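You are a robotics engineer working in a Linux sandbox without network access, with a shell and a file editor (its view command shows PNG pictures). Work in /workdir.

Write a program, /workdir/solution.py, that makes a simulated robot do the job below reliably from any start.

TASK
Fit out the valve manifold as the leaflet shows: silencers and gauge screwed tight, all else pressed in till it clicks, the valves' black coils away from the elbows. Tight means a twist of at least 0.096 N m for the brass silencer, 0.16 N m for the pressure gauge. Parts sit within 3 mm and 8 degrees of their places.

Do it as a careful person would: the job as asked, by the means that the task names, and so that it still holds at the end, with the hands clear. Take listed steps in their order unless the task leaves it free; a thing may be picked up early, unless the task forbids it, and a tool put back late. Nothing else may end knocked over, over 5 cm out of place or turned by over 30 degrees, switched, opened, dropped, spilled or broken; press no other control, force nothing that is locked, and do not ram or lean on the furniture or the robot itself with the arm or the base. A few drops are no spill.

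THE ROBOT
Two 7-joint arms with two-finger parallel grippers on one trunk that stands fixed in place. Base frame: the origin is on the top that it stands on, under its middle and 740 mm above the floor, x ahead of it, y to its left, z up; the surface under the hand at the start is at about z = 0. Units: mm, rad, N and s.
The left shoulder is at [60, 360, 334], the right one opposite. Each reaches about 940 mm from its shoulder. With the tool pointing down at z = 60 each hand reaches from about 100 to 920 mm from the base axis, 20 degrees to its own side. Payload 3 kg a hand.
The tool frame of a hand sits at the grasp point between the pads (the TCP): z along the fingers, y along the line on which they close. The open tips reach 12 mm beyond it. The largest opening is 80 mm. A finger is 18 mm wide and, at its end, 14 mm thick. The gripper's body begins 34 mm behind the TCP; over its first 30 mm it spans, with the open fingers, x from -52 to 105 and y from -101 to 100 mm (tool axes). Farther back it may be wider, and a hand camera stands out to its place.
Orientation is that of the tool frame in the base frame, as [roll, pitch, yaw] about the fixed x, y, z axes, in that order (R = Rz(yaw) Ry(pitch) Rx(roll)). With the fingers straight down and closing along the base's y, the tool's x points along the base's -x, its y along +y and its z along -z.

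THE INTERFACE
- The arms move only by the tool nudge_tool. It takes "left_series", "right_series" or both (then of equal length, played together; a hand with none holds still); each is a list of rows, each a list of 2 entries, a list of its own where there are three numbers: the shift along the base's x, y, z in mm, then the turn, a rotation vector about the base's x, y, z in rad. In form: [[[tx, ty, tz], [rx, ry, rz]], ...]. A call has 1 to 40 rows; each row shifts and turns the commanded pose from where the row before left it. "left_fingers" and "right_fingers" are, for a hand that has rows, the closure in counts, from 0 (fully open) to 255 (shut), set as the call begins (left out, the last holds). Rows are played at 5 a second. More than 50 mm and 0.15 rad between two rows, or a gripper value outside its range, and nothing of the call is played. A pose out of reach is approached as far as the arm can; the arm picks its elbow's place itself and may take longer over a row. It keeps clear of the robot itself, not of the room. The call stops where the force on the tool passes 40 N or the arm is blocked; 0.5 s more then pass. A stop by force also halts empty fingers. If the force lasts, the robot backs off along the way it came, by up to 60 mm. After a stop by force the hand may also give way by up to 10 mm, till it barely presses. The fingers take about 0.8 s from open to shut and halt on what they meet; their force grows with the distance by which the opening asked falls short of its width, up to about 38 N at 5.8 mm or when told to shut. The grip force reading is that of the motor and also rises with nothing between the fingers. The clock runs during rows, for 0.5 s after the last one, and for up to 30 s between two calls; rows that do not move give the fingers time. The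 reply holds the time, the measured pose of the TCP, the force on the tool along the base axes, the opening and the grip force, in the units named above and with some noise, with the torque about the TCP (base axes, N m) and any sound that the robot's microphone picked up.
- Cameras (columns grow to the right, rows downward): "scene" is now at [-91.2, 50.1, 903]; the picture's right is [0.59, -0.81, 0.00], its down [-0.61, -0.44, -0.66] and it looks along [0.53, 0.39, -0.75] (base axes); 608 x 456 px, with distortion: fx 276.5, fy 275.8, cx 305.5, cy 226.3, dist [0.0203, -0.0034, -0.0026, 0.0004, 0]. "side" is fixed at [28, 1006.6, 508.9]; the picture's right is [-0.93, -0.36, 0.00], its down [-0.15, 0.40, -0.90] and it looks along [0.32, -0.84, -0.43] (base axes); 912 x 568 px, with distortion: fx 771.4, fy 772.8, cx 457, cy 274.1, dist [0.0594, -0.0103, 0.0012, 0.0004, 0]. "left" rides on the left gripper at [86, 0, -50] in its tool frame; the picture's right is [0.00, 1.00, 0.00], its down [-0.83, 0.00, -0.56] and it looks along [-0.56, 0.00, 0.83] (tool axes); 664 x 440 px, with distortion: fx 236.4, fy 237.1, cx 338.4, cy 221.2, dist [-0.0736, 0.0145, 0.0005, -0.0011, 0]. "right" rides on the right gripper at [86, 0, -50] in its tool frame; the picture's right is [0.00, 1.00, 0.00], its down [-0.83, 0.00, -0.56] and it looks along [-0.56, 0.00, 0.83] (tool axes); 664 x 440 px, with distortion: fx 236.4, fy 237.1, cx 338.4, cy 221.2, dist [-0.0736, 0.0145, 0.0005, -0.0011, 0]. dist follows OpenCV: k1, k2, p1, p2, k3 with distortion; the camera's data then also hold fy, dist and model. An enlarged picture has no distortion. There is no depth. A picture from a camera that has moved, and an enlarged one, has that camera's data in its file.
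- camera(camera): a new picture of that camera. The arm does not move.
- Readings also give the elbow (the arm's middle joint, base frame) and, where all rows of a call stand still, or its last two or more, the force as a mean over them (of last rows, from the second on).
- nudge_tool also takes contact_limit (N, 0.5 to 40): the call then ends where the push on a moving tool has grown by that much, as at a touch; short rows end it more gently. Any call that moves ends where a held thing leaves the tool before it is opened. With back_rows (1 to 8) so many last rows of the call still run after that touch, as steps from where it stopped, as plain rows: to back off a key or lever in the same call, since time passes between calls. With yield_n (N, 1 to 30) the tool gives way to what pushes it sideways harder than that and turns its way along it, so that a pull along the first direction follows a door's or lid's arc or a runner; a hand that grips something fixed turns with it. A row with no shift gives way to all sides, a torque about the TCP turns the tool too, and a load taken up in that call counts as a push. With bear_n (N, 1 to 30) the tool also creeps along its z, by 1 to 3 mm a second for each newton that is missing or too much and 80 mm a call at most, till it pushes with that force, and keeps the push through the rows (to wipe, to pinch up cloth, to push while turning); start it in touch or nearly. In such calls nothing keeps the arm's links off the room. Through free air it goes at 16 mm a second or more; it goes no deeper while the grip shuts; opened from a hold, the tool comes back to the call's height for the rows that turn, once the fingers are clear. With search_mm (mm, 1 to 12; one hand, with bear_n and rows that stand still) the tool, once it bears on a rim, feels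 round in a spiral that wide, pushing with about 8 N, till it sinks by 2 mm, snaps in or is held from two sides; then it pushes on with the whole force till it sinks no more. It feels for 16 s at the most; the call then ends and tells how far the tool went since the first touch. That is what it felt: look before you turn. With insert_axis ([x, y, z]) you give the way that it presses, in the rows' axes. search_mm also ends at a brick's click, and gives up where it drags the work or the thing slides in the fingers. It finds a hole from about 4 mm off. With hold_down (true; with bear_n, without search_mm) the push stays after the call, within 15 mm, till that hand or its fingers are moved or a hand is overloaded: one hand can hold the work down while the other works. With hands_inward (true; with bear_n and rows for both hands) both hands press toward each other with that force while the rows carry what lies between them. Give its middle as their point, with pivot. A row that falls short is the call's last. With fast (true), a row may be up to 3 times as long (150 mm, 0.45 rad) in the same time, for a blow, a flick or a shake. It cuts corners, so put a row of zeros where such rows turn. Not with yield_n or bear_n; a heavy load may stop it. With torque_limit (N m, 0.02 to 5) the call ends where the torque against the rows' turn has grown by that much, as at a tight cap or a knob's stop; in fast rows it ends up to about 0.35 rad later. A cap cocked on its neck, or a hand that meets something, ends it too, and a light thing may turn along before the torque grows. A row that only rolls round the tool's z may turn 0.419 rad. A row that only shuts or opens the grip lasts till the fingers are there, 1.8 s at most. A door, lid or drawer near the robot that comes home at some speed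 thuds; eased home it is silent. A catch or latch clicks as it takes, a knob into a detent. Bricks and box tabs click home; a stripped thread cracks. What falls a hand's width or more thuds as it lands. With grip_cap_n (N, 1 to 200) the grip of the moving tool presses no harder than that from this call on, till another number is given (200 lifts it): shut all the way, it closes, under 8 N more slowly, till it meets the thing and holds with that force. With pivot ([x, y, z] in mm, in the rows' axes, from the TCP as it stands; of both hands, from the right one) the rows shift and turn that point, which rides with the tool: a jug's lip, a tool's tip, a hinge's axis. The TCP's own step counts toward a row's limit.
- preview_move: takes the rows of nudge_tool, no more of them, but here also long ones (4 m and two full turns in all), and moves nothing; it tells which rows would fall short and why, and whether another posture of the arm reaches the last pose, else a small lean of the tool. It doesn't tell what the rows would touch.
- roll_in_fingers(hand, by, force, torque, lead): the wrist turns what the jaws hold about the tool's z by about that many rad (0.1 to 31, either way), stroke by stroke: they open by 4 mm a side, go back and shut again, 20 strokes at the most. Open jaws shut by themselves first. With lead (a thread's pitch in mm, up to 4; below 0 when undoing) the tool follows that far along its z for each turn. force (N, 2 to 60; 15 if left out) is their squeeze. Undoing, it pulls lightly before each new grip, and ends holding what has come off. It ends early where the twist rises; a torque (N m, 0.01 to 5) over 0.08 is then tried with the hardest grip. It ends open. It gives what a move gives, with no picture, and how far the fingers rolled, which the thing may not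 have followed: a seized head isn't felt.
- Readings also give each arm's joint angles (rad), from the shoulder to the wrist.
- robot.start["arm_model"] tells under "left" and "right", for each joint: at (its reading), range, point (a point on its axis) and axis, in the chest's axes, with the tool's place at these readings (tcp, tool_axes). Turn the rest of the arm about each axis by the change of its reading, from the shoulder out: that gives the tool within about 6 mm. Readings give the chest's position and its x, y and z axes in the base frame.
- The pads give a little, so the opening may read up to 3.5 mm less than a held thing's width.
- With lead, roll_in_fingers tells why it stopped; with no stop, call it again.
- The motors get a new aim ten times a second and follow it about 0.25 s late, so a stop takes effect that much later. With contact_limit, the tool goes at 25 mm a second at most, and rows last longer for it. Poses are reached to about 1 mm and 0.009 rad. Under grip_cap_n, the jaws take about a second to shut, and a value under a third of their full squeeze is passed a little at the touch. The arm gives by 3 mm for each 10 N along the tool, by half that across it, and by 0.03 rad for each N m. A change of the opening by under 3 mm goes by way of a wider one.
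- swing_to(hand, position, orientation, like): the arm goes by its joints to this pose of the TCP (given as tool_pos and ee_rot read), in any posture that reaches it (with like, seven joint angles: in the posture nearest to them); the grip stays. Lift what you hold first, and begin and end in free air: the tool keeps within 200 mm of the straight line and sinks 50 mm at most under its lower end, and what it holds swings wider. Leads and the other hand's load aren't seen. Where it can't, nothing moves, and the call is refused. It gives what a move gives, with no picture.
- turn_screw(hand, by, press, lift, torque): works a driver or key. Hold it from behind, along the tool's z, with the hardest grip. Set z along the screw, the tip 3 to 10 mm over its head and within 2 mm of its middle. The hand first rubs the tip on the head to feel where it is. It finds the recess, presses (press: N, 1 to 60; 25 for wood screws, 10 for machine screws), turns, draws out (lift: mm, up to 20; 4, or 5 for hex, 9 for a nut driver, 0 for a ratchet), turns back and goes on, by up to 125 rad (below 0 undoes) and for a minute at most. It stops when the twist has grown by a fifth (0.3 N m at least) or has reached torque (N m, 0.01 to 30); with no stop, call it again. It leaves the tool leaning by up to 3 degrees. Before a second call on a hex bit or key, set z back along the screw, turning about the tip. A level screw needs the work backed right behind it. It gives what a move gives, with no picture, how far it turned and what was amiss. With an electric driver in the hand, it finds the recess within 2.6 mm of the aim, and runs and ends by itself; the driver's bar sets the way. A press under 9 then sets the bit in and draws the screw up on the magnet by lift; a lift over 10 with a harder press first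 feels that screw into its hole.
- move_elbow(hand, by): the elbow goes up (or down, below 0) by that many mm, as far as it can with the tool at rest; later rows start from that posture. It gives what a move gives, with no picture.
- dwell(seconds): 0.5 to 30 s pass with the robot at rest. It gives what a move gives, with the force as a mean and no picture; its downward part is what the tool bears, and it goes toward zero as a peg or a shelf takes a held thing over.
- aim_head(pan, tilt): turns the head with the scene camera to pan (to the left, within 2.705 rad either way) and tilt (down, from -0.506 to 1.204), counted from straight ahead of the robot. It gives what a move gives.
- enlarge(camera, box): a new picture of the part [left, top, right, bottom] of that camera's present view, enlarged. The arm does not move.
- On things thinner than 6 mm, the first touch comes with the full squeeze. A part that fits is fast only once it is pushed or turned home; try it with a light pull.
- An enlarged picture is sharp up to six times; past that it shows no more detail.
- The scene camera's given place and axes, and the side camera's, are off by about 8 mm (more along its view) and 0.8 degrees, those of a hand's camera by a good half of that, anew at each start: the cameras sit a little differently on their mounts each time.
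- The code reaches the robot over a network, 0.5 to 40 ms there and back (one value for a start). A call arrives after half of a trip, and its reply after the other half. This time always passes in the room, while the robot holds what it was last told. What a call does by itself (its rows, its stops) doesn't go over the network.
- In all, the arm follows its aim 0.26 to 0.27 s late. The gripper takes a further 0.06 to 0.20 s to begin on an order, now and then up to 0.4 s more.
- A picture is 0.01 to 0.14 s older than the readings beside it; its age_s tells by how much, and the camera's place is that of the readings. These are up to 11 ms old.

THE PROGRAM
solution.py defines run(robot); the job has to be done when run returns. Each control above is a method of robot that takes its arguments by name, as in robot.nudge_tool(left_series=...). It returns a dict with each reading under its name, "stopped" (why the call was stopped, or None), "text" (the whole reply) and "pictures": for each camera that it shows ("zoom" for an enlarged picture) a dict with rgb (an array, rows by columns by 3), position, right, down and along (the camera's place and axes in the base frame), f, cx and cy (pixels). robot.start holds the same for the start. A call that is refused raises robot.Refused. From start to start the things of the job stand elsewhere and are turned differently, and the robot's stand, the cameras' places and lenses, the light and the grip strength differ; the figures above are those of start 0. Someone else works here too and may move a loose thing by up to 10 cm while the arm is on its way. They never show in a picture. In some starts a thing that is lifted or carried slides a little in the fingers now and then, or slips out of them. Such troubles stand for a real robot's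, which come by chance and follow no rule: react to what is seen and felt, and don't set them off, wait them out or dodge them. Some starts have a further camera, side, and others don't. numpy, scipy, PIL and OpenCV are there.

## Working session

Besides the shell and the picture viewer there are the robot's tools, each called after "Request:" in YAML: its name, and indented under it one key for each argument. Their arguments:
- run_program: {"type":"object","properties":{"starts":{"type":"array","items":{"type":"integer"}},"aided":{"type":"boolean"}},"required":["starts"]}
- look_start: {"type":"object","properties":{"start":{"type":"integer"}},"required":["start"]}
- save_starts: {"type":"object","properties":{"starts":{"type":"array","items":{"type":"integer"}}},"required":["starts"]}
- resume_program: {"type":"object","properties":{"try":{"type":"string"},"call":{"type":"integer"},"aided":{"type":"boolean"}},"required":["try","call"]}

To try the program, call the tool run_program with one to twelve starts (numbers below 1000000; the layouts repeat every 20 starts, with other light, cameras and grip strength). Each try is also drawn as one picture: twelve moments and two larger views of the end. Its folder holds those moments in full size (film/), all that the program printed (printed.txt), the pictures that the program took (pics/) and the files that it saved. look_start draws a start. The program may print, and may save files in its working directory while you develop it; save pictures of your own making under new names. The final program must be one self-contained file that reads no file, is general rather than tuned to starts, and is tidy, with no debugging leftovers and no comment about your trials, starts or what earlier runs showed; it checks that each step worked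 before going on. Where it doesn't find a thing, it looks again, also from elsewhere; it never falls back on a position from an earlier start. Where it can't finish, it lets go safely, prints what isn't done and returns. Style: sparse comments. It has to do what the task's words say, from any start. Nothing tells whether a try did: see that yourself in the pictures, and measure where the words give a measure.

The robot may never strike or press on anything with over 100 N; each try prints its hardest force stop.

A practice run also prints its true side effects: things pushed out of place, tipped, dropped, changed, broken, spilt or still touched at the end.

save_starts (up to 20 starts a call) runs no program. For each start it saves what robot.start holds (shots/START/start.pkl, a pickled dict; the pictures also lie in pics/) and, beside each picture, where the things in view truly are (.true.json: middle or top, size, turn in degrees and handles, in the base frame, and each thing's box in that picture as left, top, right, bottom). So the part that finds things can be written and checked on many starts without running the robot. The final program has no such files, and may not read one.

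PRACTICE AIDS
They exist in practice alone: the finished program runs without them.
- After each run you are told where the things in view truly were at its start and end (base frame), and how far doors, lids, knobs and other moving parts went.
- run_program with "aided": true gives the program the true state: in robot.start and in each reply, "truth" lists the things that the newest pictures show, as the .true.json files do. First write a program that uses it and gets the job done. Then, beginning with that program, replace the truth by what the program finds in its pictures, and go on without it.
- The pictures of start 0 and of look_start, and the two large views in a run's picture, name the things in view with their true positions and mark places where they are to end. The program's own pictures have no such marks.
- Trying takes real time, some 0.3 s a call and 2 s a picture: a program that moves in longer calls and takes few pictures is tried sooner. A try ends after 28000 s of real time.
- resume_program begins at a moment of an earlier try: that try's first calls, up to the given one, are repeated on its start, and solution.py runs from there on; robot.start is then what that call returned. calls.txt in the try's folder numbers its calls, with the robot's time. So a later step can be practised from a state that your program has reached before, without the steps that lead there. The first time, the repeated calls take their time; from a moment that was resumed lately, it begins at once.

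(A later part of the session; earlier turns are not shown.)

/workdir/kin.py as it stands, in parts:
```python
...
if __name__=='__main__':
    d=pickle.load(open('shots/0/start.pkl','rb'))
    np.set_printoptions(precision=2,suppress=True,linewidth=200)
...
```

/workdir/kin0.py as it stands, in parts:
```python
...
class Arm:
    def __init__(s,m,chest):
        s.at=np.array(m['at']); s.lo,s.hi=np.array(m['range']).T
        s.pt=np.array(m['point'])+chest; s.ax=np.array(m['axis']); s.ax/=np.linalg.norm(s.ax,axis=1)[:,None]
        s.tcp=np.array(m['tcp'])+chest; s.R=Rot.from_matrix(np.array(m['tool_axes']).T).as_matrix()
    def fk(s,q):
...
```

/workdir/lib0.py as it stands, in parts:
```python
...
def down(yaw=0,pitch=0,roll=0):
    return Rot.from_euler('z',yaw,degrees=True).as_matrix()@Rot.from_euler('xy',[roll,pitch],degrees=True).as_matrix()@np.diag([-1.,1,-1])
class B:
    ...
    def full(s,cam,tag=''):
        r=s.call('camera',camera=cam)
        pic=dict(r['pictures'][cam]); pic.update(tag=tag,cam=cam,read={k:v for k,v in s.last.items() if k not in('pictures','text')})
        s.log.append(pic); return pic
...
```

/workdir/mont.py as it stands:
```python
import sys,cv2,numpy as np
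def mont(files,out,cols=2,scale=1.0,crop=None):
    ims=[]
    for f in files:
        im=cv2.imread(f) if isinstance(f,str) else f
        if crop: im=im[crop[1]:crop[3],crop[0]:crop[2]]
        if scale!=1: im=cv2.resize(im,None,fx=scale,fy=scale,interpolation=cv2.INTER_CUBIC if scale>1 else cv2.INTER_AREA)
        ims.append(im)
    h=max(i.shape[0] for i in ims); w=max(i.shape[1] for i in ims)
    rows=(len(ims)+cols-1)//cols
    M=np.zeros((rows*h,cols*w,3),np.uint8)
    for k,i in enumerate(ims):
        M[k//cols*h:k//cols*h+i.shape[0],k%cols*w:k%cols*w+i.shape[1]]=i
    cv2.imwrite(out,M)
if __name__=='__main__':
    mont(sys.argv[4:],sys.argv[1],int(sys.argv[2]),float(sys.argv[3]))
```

Request:
run_program:
  starts: [0]

```text
start 0: the program ran to its end; ended at 40 s after 43 calls; force stops 0; side effects: none; picture: runs/005_start0/film.png
truly, at the start (base frame, mm): blue valve middle [377.0, 404.0, 27.0], turned -97.0 degrees; orange valve middle [455.0, 503.0, 35.0], turned -90.0 degrees; green valve middle [275.0, 502.0, 27.0], turned 175.0 degrees; blanking module middle [455.0, 347.0, 23.0], turned -90.0 degrees; elbow connector middle [390.0, 317.0, 19.0], turned -170.0 degrees; elbow connector middle [583.0, 49.0, 19.0], turned 160.0 degrees; elbow connector middle [392.0, 135.0, 7.0], turned -29.0 degrees; stop plug middle [342.0, 530.0, 17.0], turned -6.0 degrees; brass silencer middle [360.0, 360.0, 23.0], turned -62.0 degrees; brass silencer middle [345.0, 141.0, 23.0], turned 146.0 degrees; pressure gauge middle [403.0, 47.0, 22.0], turned -3.0 degrees; output flange middle [460.0, -20.0, 7.0], turned -90.0 degrees; pin carrier middle [455.0, -115.0, 29.0], turned -75.0 degrees; ball bearing middle [370.0, -35.0, 6.0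], turned -90.0 degrees; valve holder middle [455.0, 425.0, 10.0], turned -90.0 degrees; fitting holder middle [449.0, 173.0, 10.0], turned -81.0 degrees
truly, at the end (base frame, mm): blue valve middle [377.0, 404.0, 27.0], turned -97.0 degrees; orange valve middle [455.0, 503.0, 35.0], turned -90.0 degrees; green valve middle [275.0, 502.0, 27.0], turned 175.0 degrees; blanking module middle [455.0, 347.0, 23.0], turned -90.0 degrees; elbow connector middle [390.0, 317.0, 19.0], turned -170.0 degrees; elbow connector middle [583.0, 49.0, 19.0], turned 160.0 degrees; elbow connector middle [392.0, 135.0, 7.0], turned -29.0 degrees; stop plug middle [342.0, 530.0, 17.0], turned -6.0 degrees; brass silencer middle [360.0, 360.0, 23.0], turned -62.0 degrees; brass silencer middle [345.0, 141.0, 23.0], turned 146.0 degrees; pressure gauge middle [403.0, 47.0, 22.0], turned -3.0 degrees; pin carrier middle [455.0, -115.0, 29.0], turned -75.0 degrees; knurled nut middle [475.0, -195.0, 12.0], turned -90.0 degrees; knurled nut middle [475.0, -255.0, 12.0], turned -90.0 degrees; brass cam middle [360.0, -115.0, 10.0], turned -40.0 degrees; ball bearing middle [370.0, -35.0, 6.0], turned -90.0 degrees
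 : row 2 (row 2: the arm would meet the robot's body; short by 38.0 mm and 0.0 rad; no clear posture ok from here)
PREV [130. 262.  30.] : row 2 (row 2: the arm would meet the robot's body; short by 87.0 mm and 0.0 rad; no clear posture ok from here)
PREV [130. 262.  30.] : row 2 (row 2: the arm would meet the robot's body; short by 95.0 mm and 0.0 rad; no clear posture ok from here)
PREV [130. 262.  50.] : row 2 (row 2: the arm would meet the robot's body; short by 38.0 mm and 0.0 rad; no clear posture ok from here)
PREV [130. 262.  50.] : row 2 (row 2: the arm would meet the robot's body; short by 85.0 mm and 0.0 rad; no clear posture ok from here)
PREV [130. 262.  50.] : row 2 (row 2: the arm would meet the robot's body; short by 95.0 mm and 0.0 rad; no clear posture ok from here)
PREV [130. 262.  80.] : row 2 (row 2: the arm would meet the robot's body; short by 43.0 mm and 0.0 rad; no clear posture ok from here)
PREV [130. 262.  80.] : row 2 (row 2: the arm would meet the robot's body; short by 87.0 mm and 0.0 rad; no clear posture ok from here)
PREV [130. 262.  80.] : row 2 (row 2: the arm would meet the robot's body; short by 95.0 mm and 0.0 rad; no clear posture ok from here)
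move left [211.2 148.5 110. ] err [-1.5  0.7  1.4] [ 0.005  0.002 -0.006] [0.133, 0.18, 0.929, 2.634, 2.787, -0.429, 0.433]
swing [275.  59. 200.] [ 0.93 -0.31  0.02  2.79  0.01  0.66 -0.  ] -> [0.908, -0.309, 0.047, 2.791, 0.023, 0.661, -0.007] [275.4, 58.8, 199.7] 28.3 None
move left [400 150 330] err [-0.8 -0.8  1.2] [0.002 0.002 0.001] [0.565, -0.45, -0.009, 2.532, -0.005, 1.063, 0.56]
move left [400   0 300] err [ 0.8  0.7 -1.7] [-0.005 -0.004 -0.004] [0.838, -0.12, -0.026, 2.302, -0.003, 0.953, -0.761]
STOP nudge_tool stopped in row 8 (right hand): the arm was blocked (forearm on something outside); the commanded pose is now the measured one
move right [ 400 -200  280] err [-0.3 -2.4  2.2] [-0.056 -0.     0.002] [0.745, -0.602, -0.56, 2.829, 0.609, 0.747, -0.197]
[[-0.  1.  0.]
 [ 1.  0.  0.]
 [ 0.  0. -1.]] [[-0. -1. -0.]
 [-0.  0. -1.]
 [ 1.  0. -0.]]
STOP nudge_tool stopped in row 3 (right hand): the arm was blocked (forearm on something outside); the commanded pose is now the measured one
move right [ 400 -150  280] err [ -0.4 -49.5   1.4] [-0.617  1.365 -0.614] [0.735, -0.613, -0.539, 2.857, 0.707, 0.698, -0.368]
PREV [400  20 300] is in reach
PREV [400  20 285] is in reach
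PREV [400  20 270] is in reach
PREV [400  20 250] is in reach
PREV [400  20 200] is in reach
```

```bash
cd /workdir; d=$(ls -d runs/* | tail -1); head -32 $d/printed.txt | cut -c1-300;  python3 - $d <<'E'
import pickle,cv2,sys
from mont import mont
L=pickle.load(open(sys.argv[1]+'/log.pkl','rb'))
mont([p['rgb'][:,:,::-1].copy() for p in L],'v/a.png',2,0.8)
E
```

```text
move right [ 400 -250  350] err [ 1.  -3.3 -0.5] [0. 0. 0.] [0.469, -0.62, -0.15, 2.609, -0.094, 1.148, 0.387]
move left [275.2  59.  200. ] err [ 2.2 -1.2  0.4] [-0.001 -0.002 -0.003] [0.365, -0.368, 0.635, 2.777, 0.34, 0.693, -0.244]
move left [275.2  59.  110. ] err [0.1 1.9 0.3] [ 0.    -0.     0.005] [0.225, -0.033, 0.74, 2.826, 0.068, 0.342, -0.038]
[ True]
swing [211. 149. 110.] [ 0.15  0.18  0.91  2.63  2.79 -0.42  0.43] -> [0.138, 0.178, 0.918, 2.635, 2.791, -0.417, 0.426] [210.9, 149.0, 109.9] 12.2 None
move left [193.8 172.9  60. ] err [ 0.9 -0.1 -0.8] [0.004 0.002 0.001] [0.515, 0.251, 0.632, 2.749, 2.487, -0.243, 0.834]
[ True]
swing [194. 173.  60.] [ 0.74  0.23  0.32  2.71  2.81 -0.23  0.43] -> [0.625, 0.241, 0.483, 2.723, 2.648, -0.237, 0.639] [193.7, 172.7, 59.9] 14.9 None
PREV [176. 197.  60.] is in reach
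PREV [165. 214.  60.] is in reach
PREV [153. 230.  60.] is in reach
PREV [141. 246.  60.] : row 1 (row 1: the arm would meet the robot's body; short by 18.0 mm and 0.0 rad; no clear posture ok from here; it does with the tool turned by [0.087, 0.524, 0.0] rad about the base axes)
[ True]
swing [176. 197.  60.] [ 0.75  0.18  0.33  2.8   2.81 -0.18  0.45] -> [0.646, 0.182, 0.487, 2.817, 2.662, -0.187, 0.658] [175.9, 197.2, 60.5] 15.9 None
[ True]
swing [165. 214.  60.] [ 0.76  0.15  0.33  2.86  2.81 -0.15  0.47] -> [0.672, 0.148, 0.482, 2.878, 2.667, -0.152, 0.679] [164.5, 213.4, 59.8] 16.9 None
[ True]
swing [153. 230.  60.] [ 0.77  0.11  0.34  2.92  2.81 -0.12  0.5 ] -> [0.698, 0.115, 0.48, 2.937, 2.679, -0.119, 0.696] [152.8, 229.6, 60.0] 17.9 None
move left [164.7 213.6  50. ] err [ 0.6  0.3 -0.1] [-0.002 -0.002 -0.006] [0.895, 0.171, 0.297, 2.89, 2.581, -0.098, 0.799]
move left [153.1 229.9  50. ] err [-0.1  0.4  1. ] [-0.002 -0.004  0.003] [0.984, 0.134, 0.239, 2.95, 2.604, -0.066, 0.817]
move left [141.4 246.1  50. ] err [  9.8 -14.3   1.2] [-0.004 -0.005  0.003] [1.012, 0.131, 0.218, 2.957, 2.611, -0.061, 0.819]
move left [193.8 172.9  50. ] err [ 1.1 -0.   0.1] [-0.002  0.008  0.003] [0.646, 0.271, 0.476, 2.73, 2.552, -0.208, 0.747]
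PREV [130. 262.  30.] : row 2 (row 2: the arm would meet the robot's body; short by 38.0 mm and 0.0 rad; no clear posture ok from here)
PREV [130. 262.  30.] : row 2 (row 2: the arm would meet the robot's body; short by 87.0 mm and 0.0 rad; no clear posture ok from here)
PREV [130. 262.  30.] : row 2 (row 2: the arm would meet the robot's body; short by 95.0 mm and 0.0 rad; no clear posture ok from here)
PREV [130. 262.  50.] : row 2 (row 2: the arm would meet the robot's body; short by 38.0 mm and 0.0 rad; no clear posture ok from here)
PREV [130. 262.  50.] : row 2 (row 2: the arm would meet the robot's body; short by 85.0 mm and 0.0 rad; no clear posture ok from here)
PREV [130. 262.  50.] : row 2 (row 2: the arm would meet the robot's body; short by 95.0 mm and 0.0 rad; no clear posture ok from here)
PREV [130. 262.  80.] : row 2 (row 2: the arm would meet the robot's body; short by 43.0 mm and 0.0 rad; no clear posture ok from here)
PREV [130. 262.  80.] : row 2 (row 2: the arm would meet the robot's body; short by 87.0 mm and 0.0 rad; no clear posture ok from here)
PREV [130. 262.  80.] : row 2 (row 2: the arm would meet the robot's body; short by 95.0 mm and 0.0 rad; no clear posture ok from here)
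move left [211.2 148.5 110. ] err [-1.5  0.7  1.4] [ 0.005  0.002 -0.006] [0.133, 0.18, 0.929, 2.634, 2.787, -0.429, 0.433]
```

View /workdir/v/a.png

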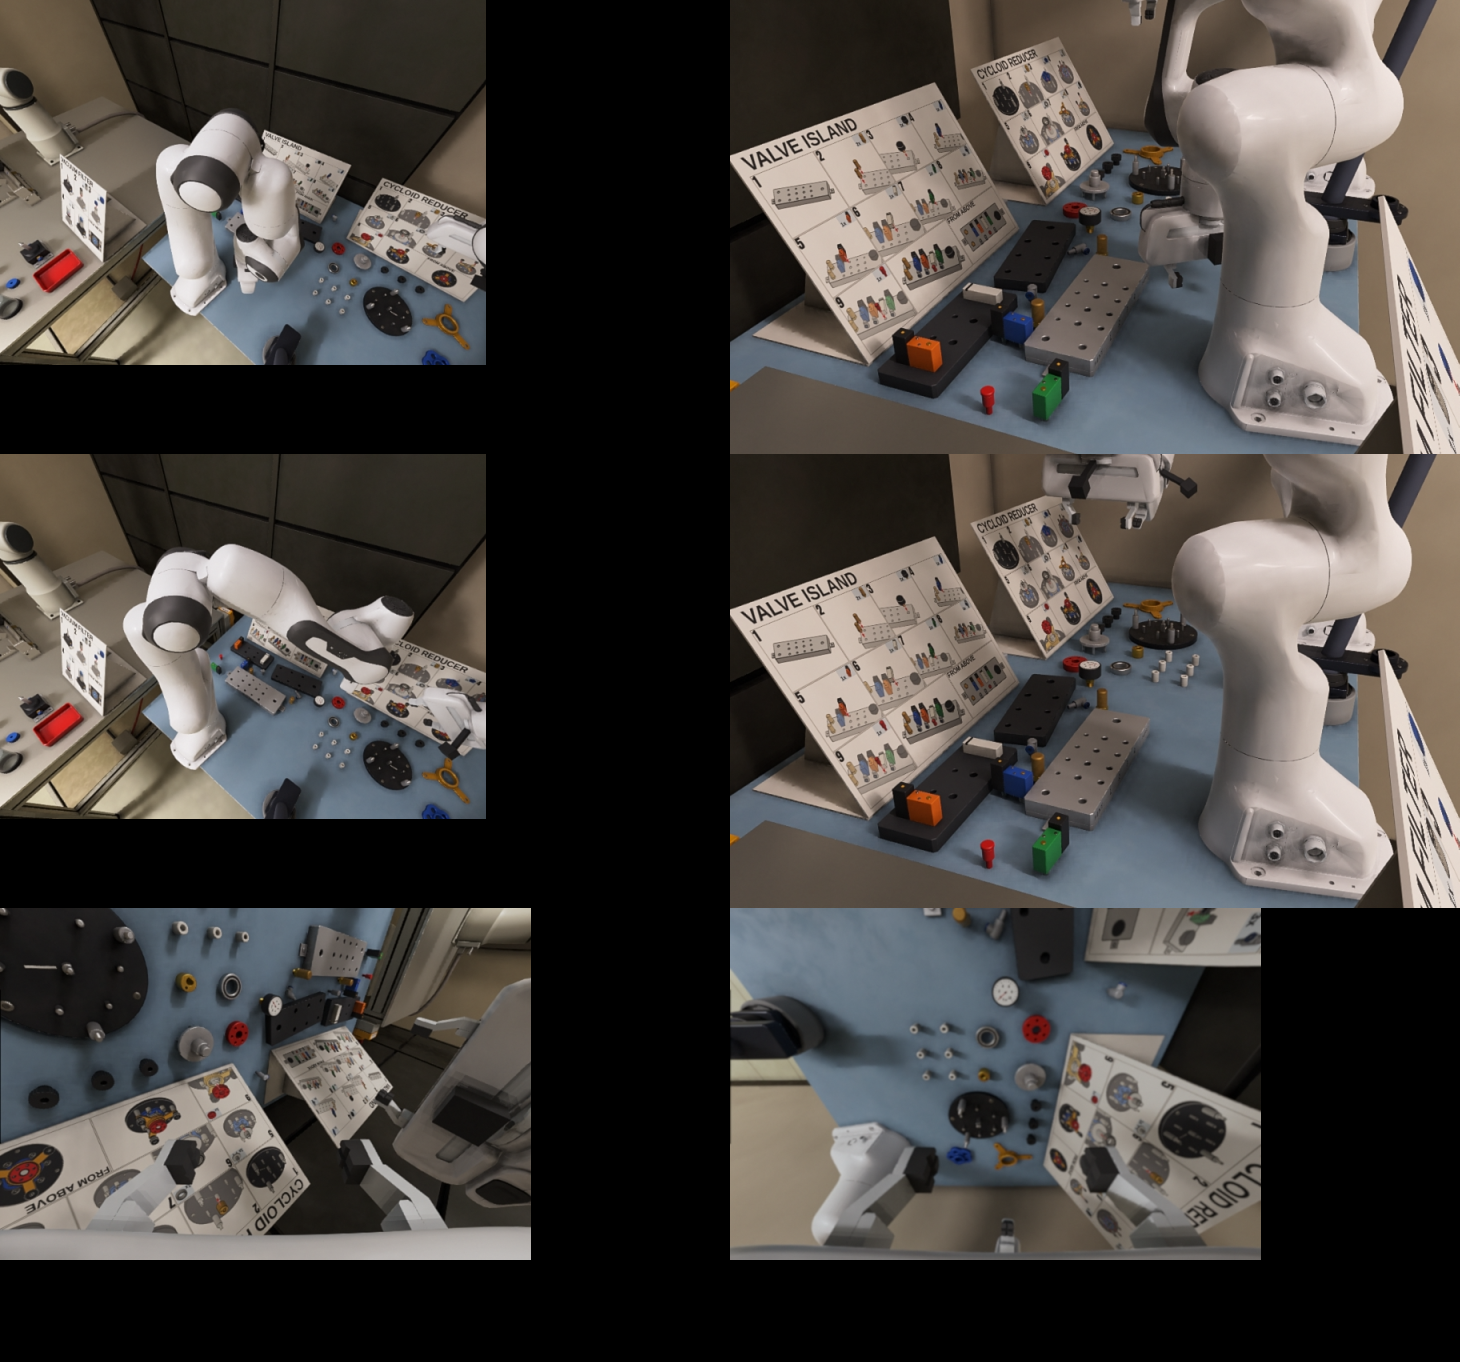

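```bash
cd /workdir
ls -la --time-style=full-iso runs/005_start0 | head
cat > cal0.py <<'E'
import pickle,cv2,numpy as np
from scipy.optimize import least_squares
from scipy.spatial.transform import Rotation as Rot
from scipy.ndimage import map_coordinates
np.set_printoptions(precision=2,suppress=True,linewidth=200)
L=[p for p in pickle.load(open('runs/003_start0/log.pkl','rb')) if p['tag']=='cal']
def cam(p,c=np.zeros(6)):
    R=np.array([p['right'],p['down'],p['along']]).T; R=Rot.from_matrix(R).as_matrix()
    return p['position']+R@c[:3],R@Rot.from_rotvec(c[3:]).as_matrix()
def proj(p,X,c=np.zeros(6)):
    o,R=cam(p,c); v=(X-o)@R
    return v[...,:2]/v[...,2:]*p['f']+[p['cx'],p['cy']]
def back(p,uv,z,c=np.zeros(6)):
    o,R=cam(p,c); d=np.c_[(uv-[p['cx'],p['cy']])/p['f'],np.ones(len(uv))]@R.T
    return o+d*((z-o[2])/d[:,2])[:,None]
def blobs(p):
    g=cv2.GaussianBlur(p['rgb'].astype(np.float32).mean(2),(0,0),1)
    bg=cv2.morphologyEx(g,cv2.MORPH_CLOSE,np.ones((35,35),np.uint8))
    n,l,st,ce=cv2.connectedComponentsWithStats(((g<0.72*bg)&(bg>80)).astype(np.uint8))
    return np.array([ce[i] for i in range(1,n) if 50<st[i,4]<700 and st[i,4]>0.6*st[i,2]*st[i,3]])
if __name__=='__main__':
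  for p in L[:5]:
    X=back(p,blobs(p),25); X=X[(abs(X[:,0]-295)<50)&(abs(X[:,1]-300)<130)]
    print(len(X),(X[np.lexsort((X[:,0],np.round(X[:,1]/20)))][:,:2]-[295,300]).round(0).tolist())
    tp,tr=p['tool']; Rt=Rot.from_euler('xyz',tr).as_matrix(); o,R=cam(p)
    print((o-tp)@Rt,Rot.from_matrix(Rt.T@R).as_rotvec(degrees=True))
E
python3 cal0.py
```

```text
total 7784
drwxr-xr-x 4 agent agent    4096 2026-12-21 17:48:49.601558948 +0000 .
drwxr-xr-x 6 agent agent    4096 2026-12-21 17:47:26.265556076 +0000 ..
-rw-r--r-- 1 agent agent     891 1970-01-01 00:00:00.000000000 +0000 calls.txt
drwxr-xr-x 2 agent agent    4096 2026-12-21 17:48:49.569558947 +0000 film
-rw-r--r-- 1 agent agent 1396801 1970-01-01 00:00:00.000000000 +0000 film.png
-rw-r--r-- 1 agent agent 6530659 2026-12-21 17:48:40.157558622 +0000 log.pkl
drwxr-xr-x 2 agent agent    4096 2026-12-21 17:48:38.926962016 +0000 pics
-rw-r--r-- 1 agent agent    4616 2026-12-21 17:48:40.149558622 +0000 printed.txt
-rw-r--r-- 1 agent agent    6739 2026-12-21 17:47:26.274898790 +0000 solution.py
7 [[-26.0, 33.0], [7.0, 37.0], [-27.0, 69.0], [7.0, 69.0], [36.0, 70.0], [-19.0, 115.0], [33.0, 116.0]]
[ 86.39  -0.26 -50.46] [-26.89 -26.75  87.08]
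14 [[7.0, -97.0], [-26.0, -39.0], [37.0, -39.0], [-26.0, -3.0], [7.0, -3.0], [37.0, -3.0], [-26.0, 33.0], [7.0, 33.0], [37.0, 33.0], [-27.0, 69.0], [7.0, 69.0], [37.0, 69.0], [-19.0, 115.0], [33.0, 116.0]]
[ 86.35  -0.07 -50.59] [-26.79 -26.77  87.14]
12 [[11.0, -102.0], [-23.0, -8.0], [10.0, -8.0], [-23.0, 27.0], [10.0, 28.0], [40.0, 28.0], [-23.0, 64.0], [10.0, 64.0], [40.0, 64.0], [-15.0, 110.0], [37.0, 110.0], [-39.0, 116.0]]
[ 86.28  -0.46 -50.71] [-26.74 -26.75  87.03]
11 [[9.0, -107.0], [-24.0, -13.0], [39.0, -13.0], [-24.0, 23.0], [9.0, 23.0], [39.0, 23.0], [-24.0, 59.0], [8.0, 59.0], [38.0, 59.0], [-16.0, 105.0], [35.0, 105.0]]
[ 85.58  -0.4  -50.6 ] [-26.72 -26.82  87.15]
18 [[2.0, -110.0], [-50.0, -52.0], [-32.0, -52.0], [1.0, -52.0], [32.0, -52.0], [-32.0, -16.0], [1.0, -16.0], [31.0, -16.0], [-32.0, 20.0], [1.0, 20.0], [31.0, 20.0], [-32.0, 56.0], [1.0, 56.0], [31.0, 56.0], [47.0, 53.0], [-24.0, 102.0], [28.0, 102.0], [29.0, 129.0]]
[ 86.2    0.45 -50.53] [-26.74 -26.86  87.05]
```

```bash
cd /workdir; cat > cal1.py <<'E'
from cal0 import *
H=np.array([[x,y] for y in(62,26,-10,-46) for x in(-33,0,30)]+[[-26,108],[26,108],[0,-104]],float)
rad=np.array([5,5,4]*4+[6,6,6.5])
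L=L[:5]
def edges(p,c,M,z,H,rad,w):
    g=cv2.GaussianBlur(p['rgb'].astype(np.float32).mean(2),(0,0),0.7); out=[]
    a=np.linspace(0,2*np.pi,32,endpoint=False); u=np.c_[np.cos(a),np.sin(a)]
    for i,(h,r) in enumerate(zip(H,rad)):
        rr=r+np.arange(-w,w,0.05)
        X=np.concatenate([M+h+u[:,None]*rr[None,:,None],np.full((32,len(rr),1),z)],2)
        uv=proj(p,X,c)
        if uv.min()<2 or uv[...,0].max()>661 or uv[...,1].max()>438: continue
        v=map_coordinates(g,[uv[...,1],uv[...,0]],order=1); d=np.gradient(cv2.GaussianBlur(v,(0,0),3,sigmaY=0.01),axis=1)
        k=d.argmax(1)
        for j in range(32):
            if 2<k[j]<len(rr)-3 and d[j,k[j]]>0.8: out.append((i,*uv[j,k[j]]))
    return np.array(out)
obs=[]
for p in L:
    b=blobs(p); X=back(p,b,25)[:,:2]-[295,300]
    best=max(((np.linalg.norm(X[:,None]-H[None]-(x-h),axis=2).min(0)<2).sum(),tuple(x-h)) for x in X for h in H if np.linalg.norm(x-h)<15)
    D=np.linalg.norm(X[:,None]-H[None]-best[1],axis=2)
    obs.append(np.array([(j,*b[D[:,j].argmin()]) for j in range(15) if D[:,j].min()<2]))
def f(x): return np.concatenate([(back(p,o[:,1:],x[8],x[:6])[:,:2]-x[6:8]-H[o[:,0].astype(int)]).ravel() for p,o in zip(L,obs)])
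s=least_squares(f,np.r_[np.zeros(6),295,300,25],x_scale=np.r_[1,1,1,.003,.003,.003,1,1,1]); x=s.x; print(x[:3],np.degrees(x[3:6]),x[6:],s.fun.std())
x=np.r_[x,np.zeros(30),rad]
for w in(1.0,0.7,0.6):
    obs=[edges(p,x[:6],x[6:8],x[8],H+x[9:39].reshape(-1,2),x[39:],w) for p in L]
    def f(x):
        HH=H+x[9:39].reshape(-1,2)
        return np.concatenate([np.linalg.norm(back(p,o[:,1:],x[8],x[:6])[:,:2]-x[6:8]-HH[o[:,0].astype(int)],axis=1)-x[39:][o[:,0].astype(int)] for p,o in zip(L,obs)]+[x[9:39]*0.01])
    s=least_squares(f,x,x_scale='jac',loss='soft_l1',f_scale=0.1); x=s.x; print(x[:3],np.degrees(x[3:6]),x[6:9],s.fun.std())
print(np.c_[H+x[9:39].reshape(-1,2),x[39:]].tolist().__repr__()[:0]); print(np.c_[H+x[9:39].reshape(-1,2),x[39:]].T)
for p,o in zip(L,obs):
    def f(d): return np.linalg.norm(back(p,o[:,1:],x[8],x[:6])[:,:2]-x[6:8]-d-(H+x[9:39].reshape(-1,2))[o[:,0].astype(int)],axis=1)-x[39:][o[:,0].astype(int)]
    s=least_squares(f,[0,0],loss='soft_l1',f_scale=0.1); print(s.x,s.fun.std())
E
python3 cal1.py
```

```text
[-4.25 -0.61 -2.76] [ 0.25 -0.39 -0.05] [298.45 300.85  26.51] 0.263987018256898
[-4.37 -0.95 -3.11] [ 0.24 -0.38  0.06] [298.37 300.94  25.93] 0.1965840144362647
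[-4.33 -0.97 -3.41] [ 0.27 -0.39  0.1 ] [298.33 301.    25.68] 0.17333539519903457
[-4.28 -0.94 -3.47] [ 0.27 -0.4   0.1 ] [298.33 301.02  25.63] 0.12931661408553805

[[ -33.37   -0.22   29.94  -33.23   -0.07   30.03  -33.28   -0.12   30.1   -33.5    -0.31   30.08  -25.31   26.86    0.44]
 [  62.38   62.28   62.21   26.01   26.01   26.02  -10.11  -10.21  -10.35  -46.27  -46.32  -46.34  108.58  108.47 -104.43]
 [   4.42    4.87    3.28    4.51    4.91    3.36    4.57    5.04    3.64    4.37    4.85    3.54    5.52    5.35    6.6 ]]
[-0.    0.01] 0.12478113383206886
[ 0.01 -0.01] 0.12986655676331738
[ 0.07 -0.02] 0.11570881792031379
[-0.06  0.05] 0.1087472443971346
[ 0.02 -0.04] 0.10839908603372611
```

```bash
cd /workdir; mkdir -p src; cat > src/a_geo.py <<'E'
"""Fits out the valve manifold in the leaflet's order.

The hand cameras are calibrated on the manifold's holes and the parts are found by fitting solid
models to the pictures. A part that lies is set upright by passing it from hand to hand.
"""
import itertools

import cv2
import numpy as np
from scipy import ndimage
from scipy.optimize import least_squares
from scipy.spatial import ConvexHull, cKDTree
from scipy.spatial.transform import Rotation

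HANDS = ("left", "right")
OTHER = {"left": "right", "right": "left"}
X, Y, Z = np.eye(3)
RNG = np.random.default_rng(1)


class Trouble(Exception):
    """A step did not work; the caller may try again."""


# ---------------------------------------------------------------- geometry

def unit(v):
    v = np.asarray(v, float)
    return v / np.maximum(np.linalg.norm(v, axis=-1, keepdims=True), 1e-12)


def turn(axis, degrees):
    return Rotation.from_rotvec(unit(axis) * np.radians(degrees)).as_matrix()


def rotvec(R):
    return Rotation.from_matrix(R).as_rotvec()


def pose(p=(0, 0, 0), R=np.eye(3)):
    p, R = np.asarray(p, float), np.asarray(R, float)
    T = np.zeros(np.broadcast_shapes(p.shape[:-1], R.shape[:-2]) + (4, 4))
    T[..., :3, :3], T[..., :3, 3], T[..., 3, 3] = R, p, 1
    return T


def inverse(T):
    R = np.swapaxes(T[..., :3, :3], -1, -2)
    return pose(-(R @ T[..., :3, 3:])[..., 0], R)


def apply(T, points):
    return points @ np.swapaxes(T[..., :3, :3], -1, -2) + T[..., None, :3, 3]


def shifted(T, by):
    return pose(T[..., :3, 3] + by, T[..., :3, :3])


def stepped(T, step):
    """T shifted by step[:3] and turned about its own origin by step[3:], both in base axes."""
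    return pose(T[:3, 3] + step[..., :3], Rotation.from_rotvec(step[..., 3:]).as_matrix() @ T[:3, :3])


def difference(A, B):
    return np.r_[B[:3, 3] - A[:3, 3], rotvec(B[:3, :3] @ A[:3, :3].T)]


def gap(A, B):
    """Distance in mm and angle in degrees between two poses."""
    d = difference(A, B)
    return np.linalg.norm(d[:3]), np.degrees(np.linalg.norm(d[3:]))


def pointing_down(yaw):
    return turn(Z, yaw) @ np.diag([-1.0, 1, -1])


def direction(azimuth, tilt):
    return turn(Z, azimuth) @ turn(Y, tilt) @ Z


def box_distance(points, boxes):
    """Least signed distance of points (..., n, 3) to axis-parallel boxes (m, 2, 3)."""
    least = np.full(points.shape[:-2], np.inf)
    if points.shape[-2] == 0:
        return least
    for low, high in np.asarray(boxes, points.dtype):
        d = np.maximum(low - points, points - high)
        out = np.maximum(d, 0)
        deepest = np.maximum(np.maximum(d[..., 0], d[..., 1]), d[..., 2])
        d = np.sqrt(np.einsum("...k,...k", out, out)) + np.minimum(deepest, 0)
        least = np.minimum(least, d.min(-1))
    return least


def box_skin(boxes, spacing):
    skins = []
    for low, high in np.asarray(boxes, float):
        axes = [np.linspace(a, b, int(np.ceil((b - a) / spacing)) + 1) for a, b in zip(low, high)]
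        grid = np.stack(np.meshgrid(*axes), -1).reshape(-1, 3)
        skins.append(grid[((grid == low) | (grid == high)).any(1)])
    return np.vstack(skins)

E
cat > src/b_arm.py <<'E'

# ---------------------------------------------------------------- the robot's own shape and reach

CAMERA = pose([86, 0, -50], np.array([[0, 1, 0], [-0.8269, 0, -0.5624], [-0.5624, 0, 0.8269]]).T)
PALM = np.array([[[-32, -103, -100], [32, 103, -34]],
                 [[68, -18, -72], [106, 18, -32]],
                 [[20, -9, -105], [86, 9, -45]],
                 [[-56, -56, -190], [56, 56, -100]]], float)
PALM_SKIN = box_skin(PALM, 25)

# Spheres that cover the arm with all joints at zero: link, centre from the shoulder, radius.
SPHERES = np.array([
    (0, 0, 0, -290, 82), (0, 0, 0, -230, 80), (0, 0, 0, -170, 72), (0, 0, 0, -110, 72),
    (1, 0, -68, 0, 62), (1, 0, 68, 0, 62), (1, 0, 0, 0, 65),
    (2, 0, 0, 100, 70), (2, 0, 0, 190, 62),
    (3, 20, 0, 260, 70), (3, 82, -52, 316, 62), (3, 82, 52, 316, 62),
    (4, 0, 0, 400, 70), (4, 0, 0, 480, 62),
    (5, 0, -55, 560, 55), (5, 0, 55, 560, 55), (5, 0, -75, 630, 50), (5, 0, 75, 630, 50),
    (5, 0, -72, 700, 56), (5, 0, 72, 700, 56),
    (6, 0, 0, 700, 55), (6, -88, 0, 655, 52), (6, -88, 0, 720, 52)], float)
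LINK, RADIUS = SPHERES[:, 0].astype(int), SPHERES[:, 4]


def fingers(opening):
    h = opening / 2
    one = np.array([[[-9.5, h, -10], [9.5, h + 15, 12]], [[-11, h, -34], [11, h + 27, -10]]])
    other = one.copy()
    other[:, :, 1] = -one[:, ::-1, 1]
    return np.vstack([one, other])


class Arm:
    def __init__(self, model, chest):
        self.at = np.array(model["at"])
        self.low, self.high = np.array(model["range"]).T
        self.points = np.array(model["point"]) + chest
        self.axes = unit(model["axis"])
        self.cross = np.array([np.cross(np.eye(3), a) for a in self.axes])
        self.tool = pose(np.array(model["tcp"]) + chest,
                         Rotation.from_matrix(np.array(model["tool_axes"]).T).as_matrix())
        self.shoulder = self.points[0]
        stretched = inverse(self.links(np.zeros((1, 7)))[0, LINK])
        self.centres = apply(stretched, (SPHERES[:, 1:4] + self.shoulder)[:, None])

    def links(self, q):
        angle = (q - self.at)[..., None, None]
        R = np.eye(3) + np.sin(angle) * self.cross + (1 - np.cos(angle)) * (self.cross @ self.cross)
        joints = pose(self.points - (R @ self.points[..., None])[..., 0], R)
        frames = [np.broadcast_to(np.eye(4), (len(q), 4, 4))]
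        for j in range(7):
            frames.append(frames[-1] @ joints[:, j])
        return np.stack(frames, 1)

    def tcp(self, q):
        return self.links(np.atleast_2d(q))[:, 7] @ self.tool

    def body(self, q):
        """Sphere centres and tool poses for joint angles (n, 7)."""
        frames = self.links(q)
        return apply(frames[:, LINK], self.centres)[:, :, 0], frames[:, 7] @ self.tool

    def slack(self, q):
        return np.minimum(q - self.low, self.high - q)

    def awkwardness(self, q):
        tight = np.maximum(0.5 - self.slack(q), 0)
        return 0.8 * q[..., 2] ** 2 + 8 * (tight ** 2).sum(-1) + 0.25 * np.abs(q[..., 4])

    def solve(self, T, q, steps=45, ease=True):
        """Joint angles near q for the tool poses T, and which of them are reached."""
        low, high = self.low + 0.03, self.high - 0.03
        q = np.clip(q, low, high)
        for i in range(steps + 1):
            frames = self.links(q)
            tool = frames[:, 7] @ self.tool
            error = np.c_[(T[..., :3, 3] - tool[:, :3, 3]) / 300,
                          rotvec(T[..., :3, :3] @ np.swapaxes(tool[:, :3, :3], 1, 2))]
            if i == steps:
                return q, np.linalg.norm(error, axis=1) < 1e-3
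            axes = (frames[:, :7, :3, :3] @ self.axes[..., None])[..., 0]
            lever = tool[:, None, :3, 3] - apply(frames[:, :7], self.points[:, None])[:, :, 0]
            J = np.concatenate([np.cross(axes, lever) / 300, axes], 2)
            wish = np.zeros_like(q)
            if ease and i < steps - 6:
                wish = 0.8 * (np.maximum(self.low + 0.4 - q, 0) - np.maximum(q - self.high + 0.4, 0))
                wish[:, 2] -= 0.15 * q[:, 2]
            free = np.ones_like(q)
            for _ in range(2):
                Jf = J * free[..., None]
                Jt = np.swapaxes(Jf, 1, 2)
                rest = error[..., None] - Jt @ wish[..., None]
                step = wish * free + (Jf @ np.linalg.solve(Jt @ Jf + 3e-4 * np.eye(6), rest))[..., 0]
                free = free * ~((q <= low) & (step < 0) | (q >= high) & (step > 0))
            step *= np.minimum(1, 0.4 / np.maximum(np.abs(step).max(1), 1e-9))[:, None]
            q = np.clip(q + step, low, high)

    def postures(self, T):
        """Postures for the tool poses T (n, 4, 4): the index of the pose and the joint angles."""
        rolls = np.array([0, 1.3, -1.3, 2.6, -2.6])
        index = np.repeat(np.arange(len(T)), len(rolls))
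        T = T[index]
        wrist = T[:, :3, 3] - 207 * T[:, :3, 2] - self.shoulder
        q = np.tile([0, 0, 0, 2.5, 0, 0.3, 0], (len(T), 1))
        q[:, 0] = np.arctan2(wrist[:, 1], wrist[:, 0]) * np.sign(self.axes[0, 2])
        q[:, 4] = np.tile(rolls, len(T) // len(rolls))
        for _ in range(2):
            tool = self.tcp(q)
            x = (np.swapaxes(tool[:, :3, :3], 1, 2) @ T[:, :3, :1])[..., 0]
            spin = np.arctan2(x[:, 1], x[:, 0]) * np.sign(self.axes[6] @ self.tool[:3, 2])
            middle = (self.low[6] + self.high[6]) / 2
            q[:, 6] = (q[:, 6] + spin - middle + np.pi) % (2 * np.pi) + middle - np.pi
        q, reached = self.solve(T, q)
        return index[reached], q[reached]

    def self_clearance(self, centres, tools):
        near, far = LINK <= 2, LINK >= 5
        inner = centres[:, near]
        hand = apply(tools, PALM_SKIN)
        d = np.linalg.norm(inner[:, :, None] - hand[:, None], axis=3) - RADIUS[near, None]
        e = (np.linalg.norm(inner[:, :, None] - centres[:, None, far], axis=3)
             - RADIUS[near, None] - RADIUS[far])
        return np.minimum(d.min((1, 2)), e.min((1, 2)))

E
cat > t1.py <<'E'
exec(open('src/a_geo.py').read()+open('src/b_arm.py').read())
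import pickle,time
np.set_printoptions(precision=2,suppress=True,linewidth=200)
d=pickle.load(open('shots/0/start.pkl','rb'))
A={h:Arm(d['arm_model'][h],np.array(d['chest position'])) for h in HANDS}
a=A['left']
for q in([1.871, -0.199, -1.66, 2.852, 2.513, -0.332, -2.33],[1.012, 0.131, 0.218, 2.957, 2.611, -0.061, 0.819],[-0.988, -1.014, 1.494, 3.03, 1.422, 1.028, -0.857],[0.698, 0.115, 0.48, 2.937, 2.679, -0.119, 0.696]):
    c,T=a.body(np.array([q])); print(T[0,:3,3],a.self_clearance(c,T))
c,T=A['right'].body(np.array([[0.745, -0.602, -0.56, 2.829, 0.609, 0.747, -0.197],[0.735, -0.613, -0.539, 2.857, 0.707, 0.698, -0.368],[0.469, -0.62, -0.15, 2.609, -0.094, 1.148, 0.387]]))
print((c[...,1]-RADIUS)[:,7:],c[0,10:14],A['right'].self_clearance(c,T))
for r,z in((160,50),(160,90),(200,50),(200,110),(260,50),(300,50),(400,50)):
    T=np.array([pose([60+r,360,z],pointing_down(y)) for y in range(0,360,45)])
    t=time.time(); i,q=a.postures(T); t=time.time()-t
    sc=a.self_clearance(*a.body(q)); w=a.awkwardness(q)
    print(r,z,round(t,2),[(round(w[i==k].min(),1),int(sc[i==k].max())) if (i==k).any() else None for k in range(8)].__repr__().replace('np.float64',''),q[i==4][w[i==4].argmin()] if (i==4).any() else '')
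E
python3 t1.py
```

```text
[262.6  360.17  94.04] [19.09]
[151.29 232.06  50.96] [28.89]
[320.61 359.97 110.49] [-51.65]
[152.97 229.81  59.75] [32.79]
[[-468.39 -494.94 -528.16 -584.33 -488.69 -514.89 -475.63 -477.63 -397.13 -459.91 -350.14 -436.36 -330.98 -382.64 -422.3  -379.01]
 [-468.58 -495.3  -528.5  -584.28 -488.79 -513.1  -473.46 -472.44 -397.23 -453.43 -350.87 -429.69 -331.23 -379.44 -426.78 -381.47]
 [-456.26 -471.89 -493.67 -534.81 -437.36 -459.77 -424.31 -440.83 -338.89 -430.35 -291.33 -409.55 -276.09 -341.84 -305.84 -305.75]] [[  13.31 -522.33  618.06]
 [ -12.96 -426.69  649.34]
 [ 114.55 -444.89  639.1 ]
 [ 167.73 -413.63  588.17]] [ 71.15  58.02 157.2 ]
160 50 0.09 [((2.4), -26), ((2.4), 1), ((2.4), -22), ((2.4), 1), ((2.4), 32), ((2.4), 1), ((2.4), -22), ((2.4), 1)] [-0.04  0.14 -0.26  2.96 -2.53 -0.06 -0.91]
160 90 0.09 [((3.9), -23), ((3.9), -21), ((3.9), -20), ((3.9), -20), ((3.9), -20), ((3.9), -20), ((3.9), -19), ((3.9), -20)] [-1.48 -0.17  1.2   2.99 -2.51 -0.26 -0.9 ]
200 50 0.09 [((1.8), 13), ((1.8), 35), ((1.8), 17), ((1.8), 35), ((1.8), 71), ((1.8), 35), ((1.8), 17), ((1.7), 35)] [ 0.17  0.21 -0.4   2.83 -2.54 -0.14 -0.81]
200 110 0.09 [((4.0), 21), ((4.0), 0), ((4.0), 20), ((4.0), 0), ((4.0), 20), ((4.0), 0), ((4.0), 20), ((4.0), 0)] [-1.58 -0.23  1.36  2.86 -2.51 -0.4  -0.82]
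260 50 0.09 [((2.2), 73), ((1.4), 91), ((2.2), 3), ((1.4), 91), ((2.2), 3), ((1.4), 91), ((2.2), 77), ((1.4), 91)] [-0.75  0.12  0.43  3.01 -1.13  0.06 -2.34]
300 50 0.09 [((1.7), 113), ((1.7), 130), ((1.7), 82), ((1.7), 130), ((1.7), 82), ((1.7), 130), ((1.7), 117), ((1.7), 130)] [-0.37  0.13  0.21  2.97 -0.55  0.05 -2.76]
400 50 0.08 [((0.2), 213), ((0.2), 205), ((0.2), 205), ((1.0), 205), ((0.2), 205), ((0.2), 205), ((0.2), 214), ((0.2), 202)] [-0.    0.25 -0.    2.7   0.    0.19 -3.14]
```

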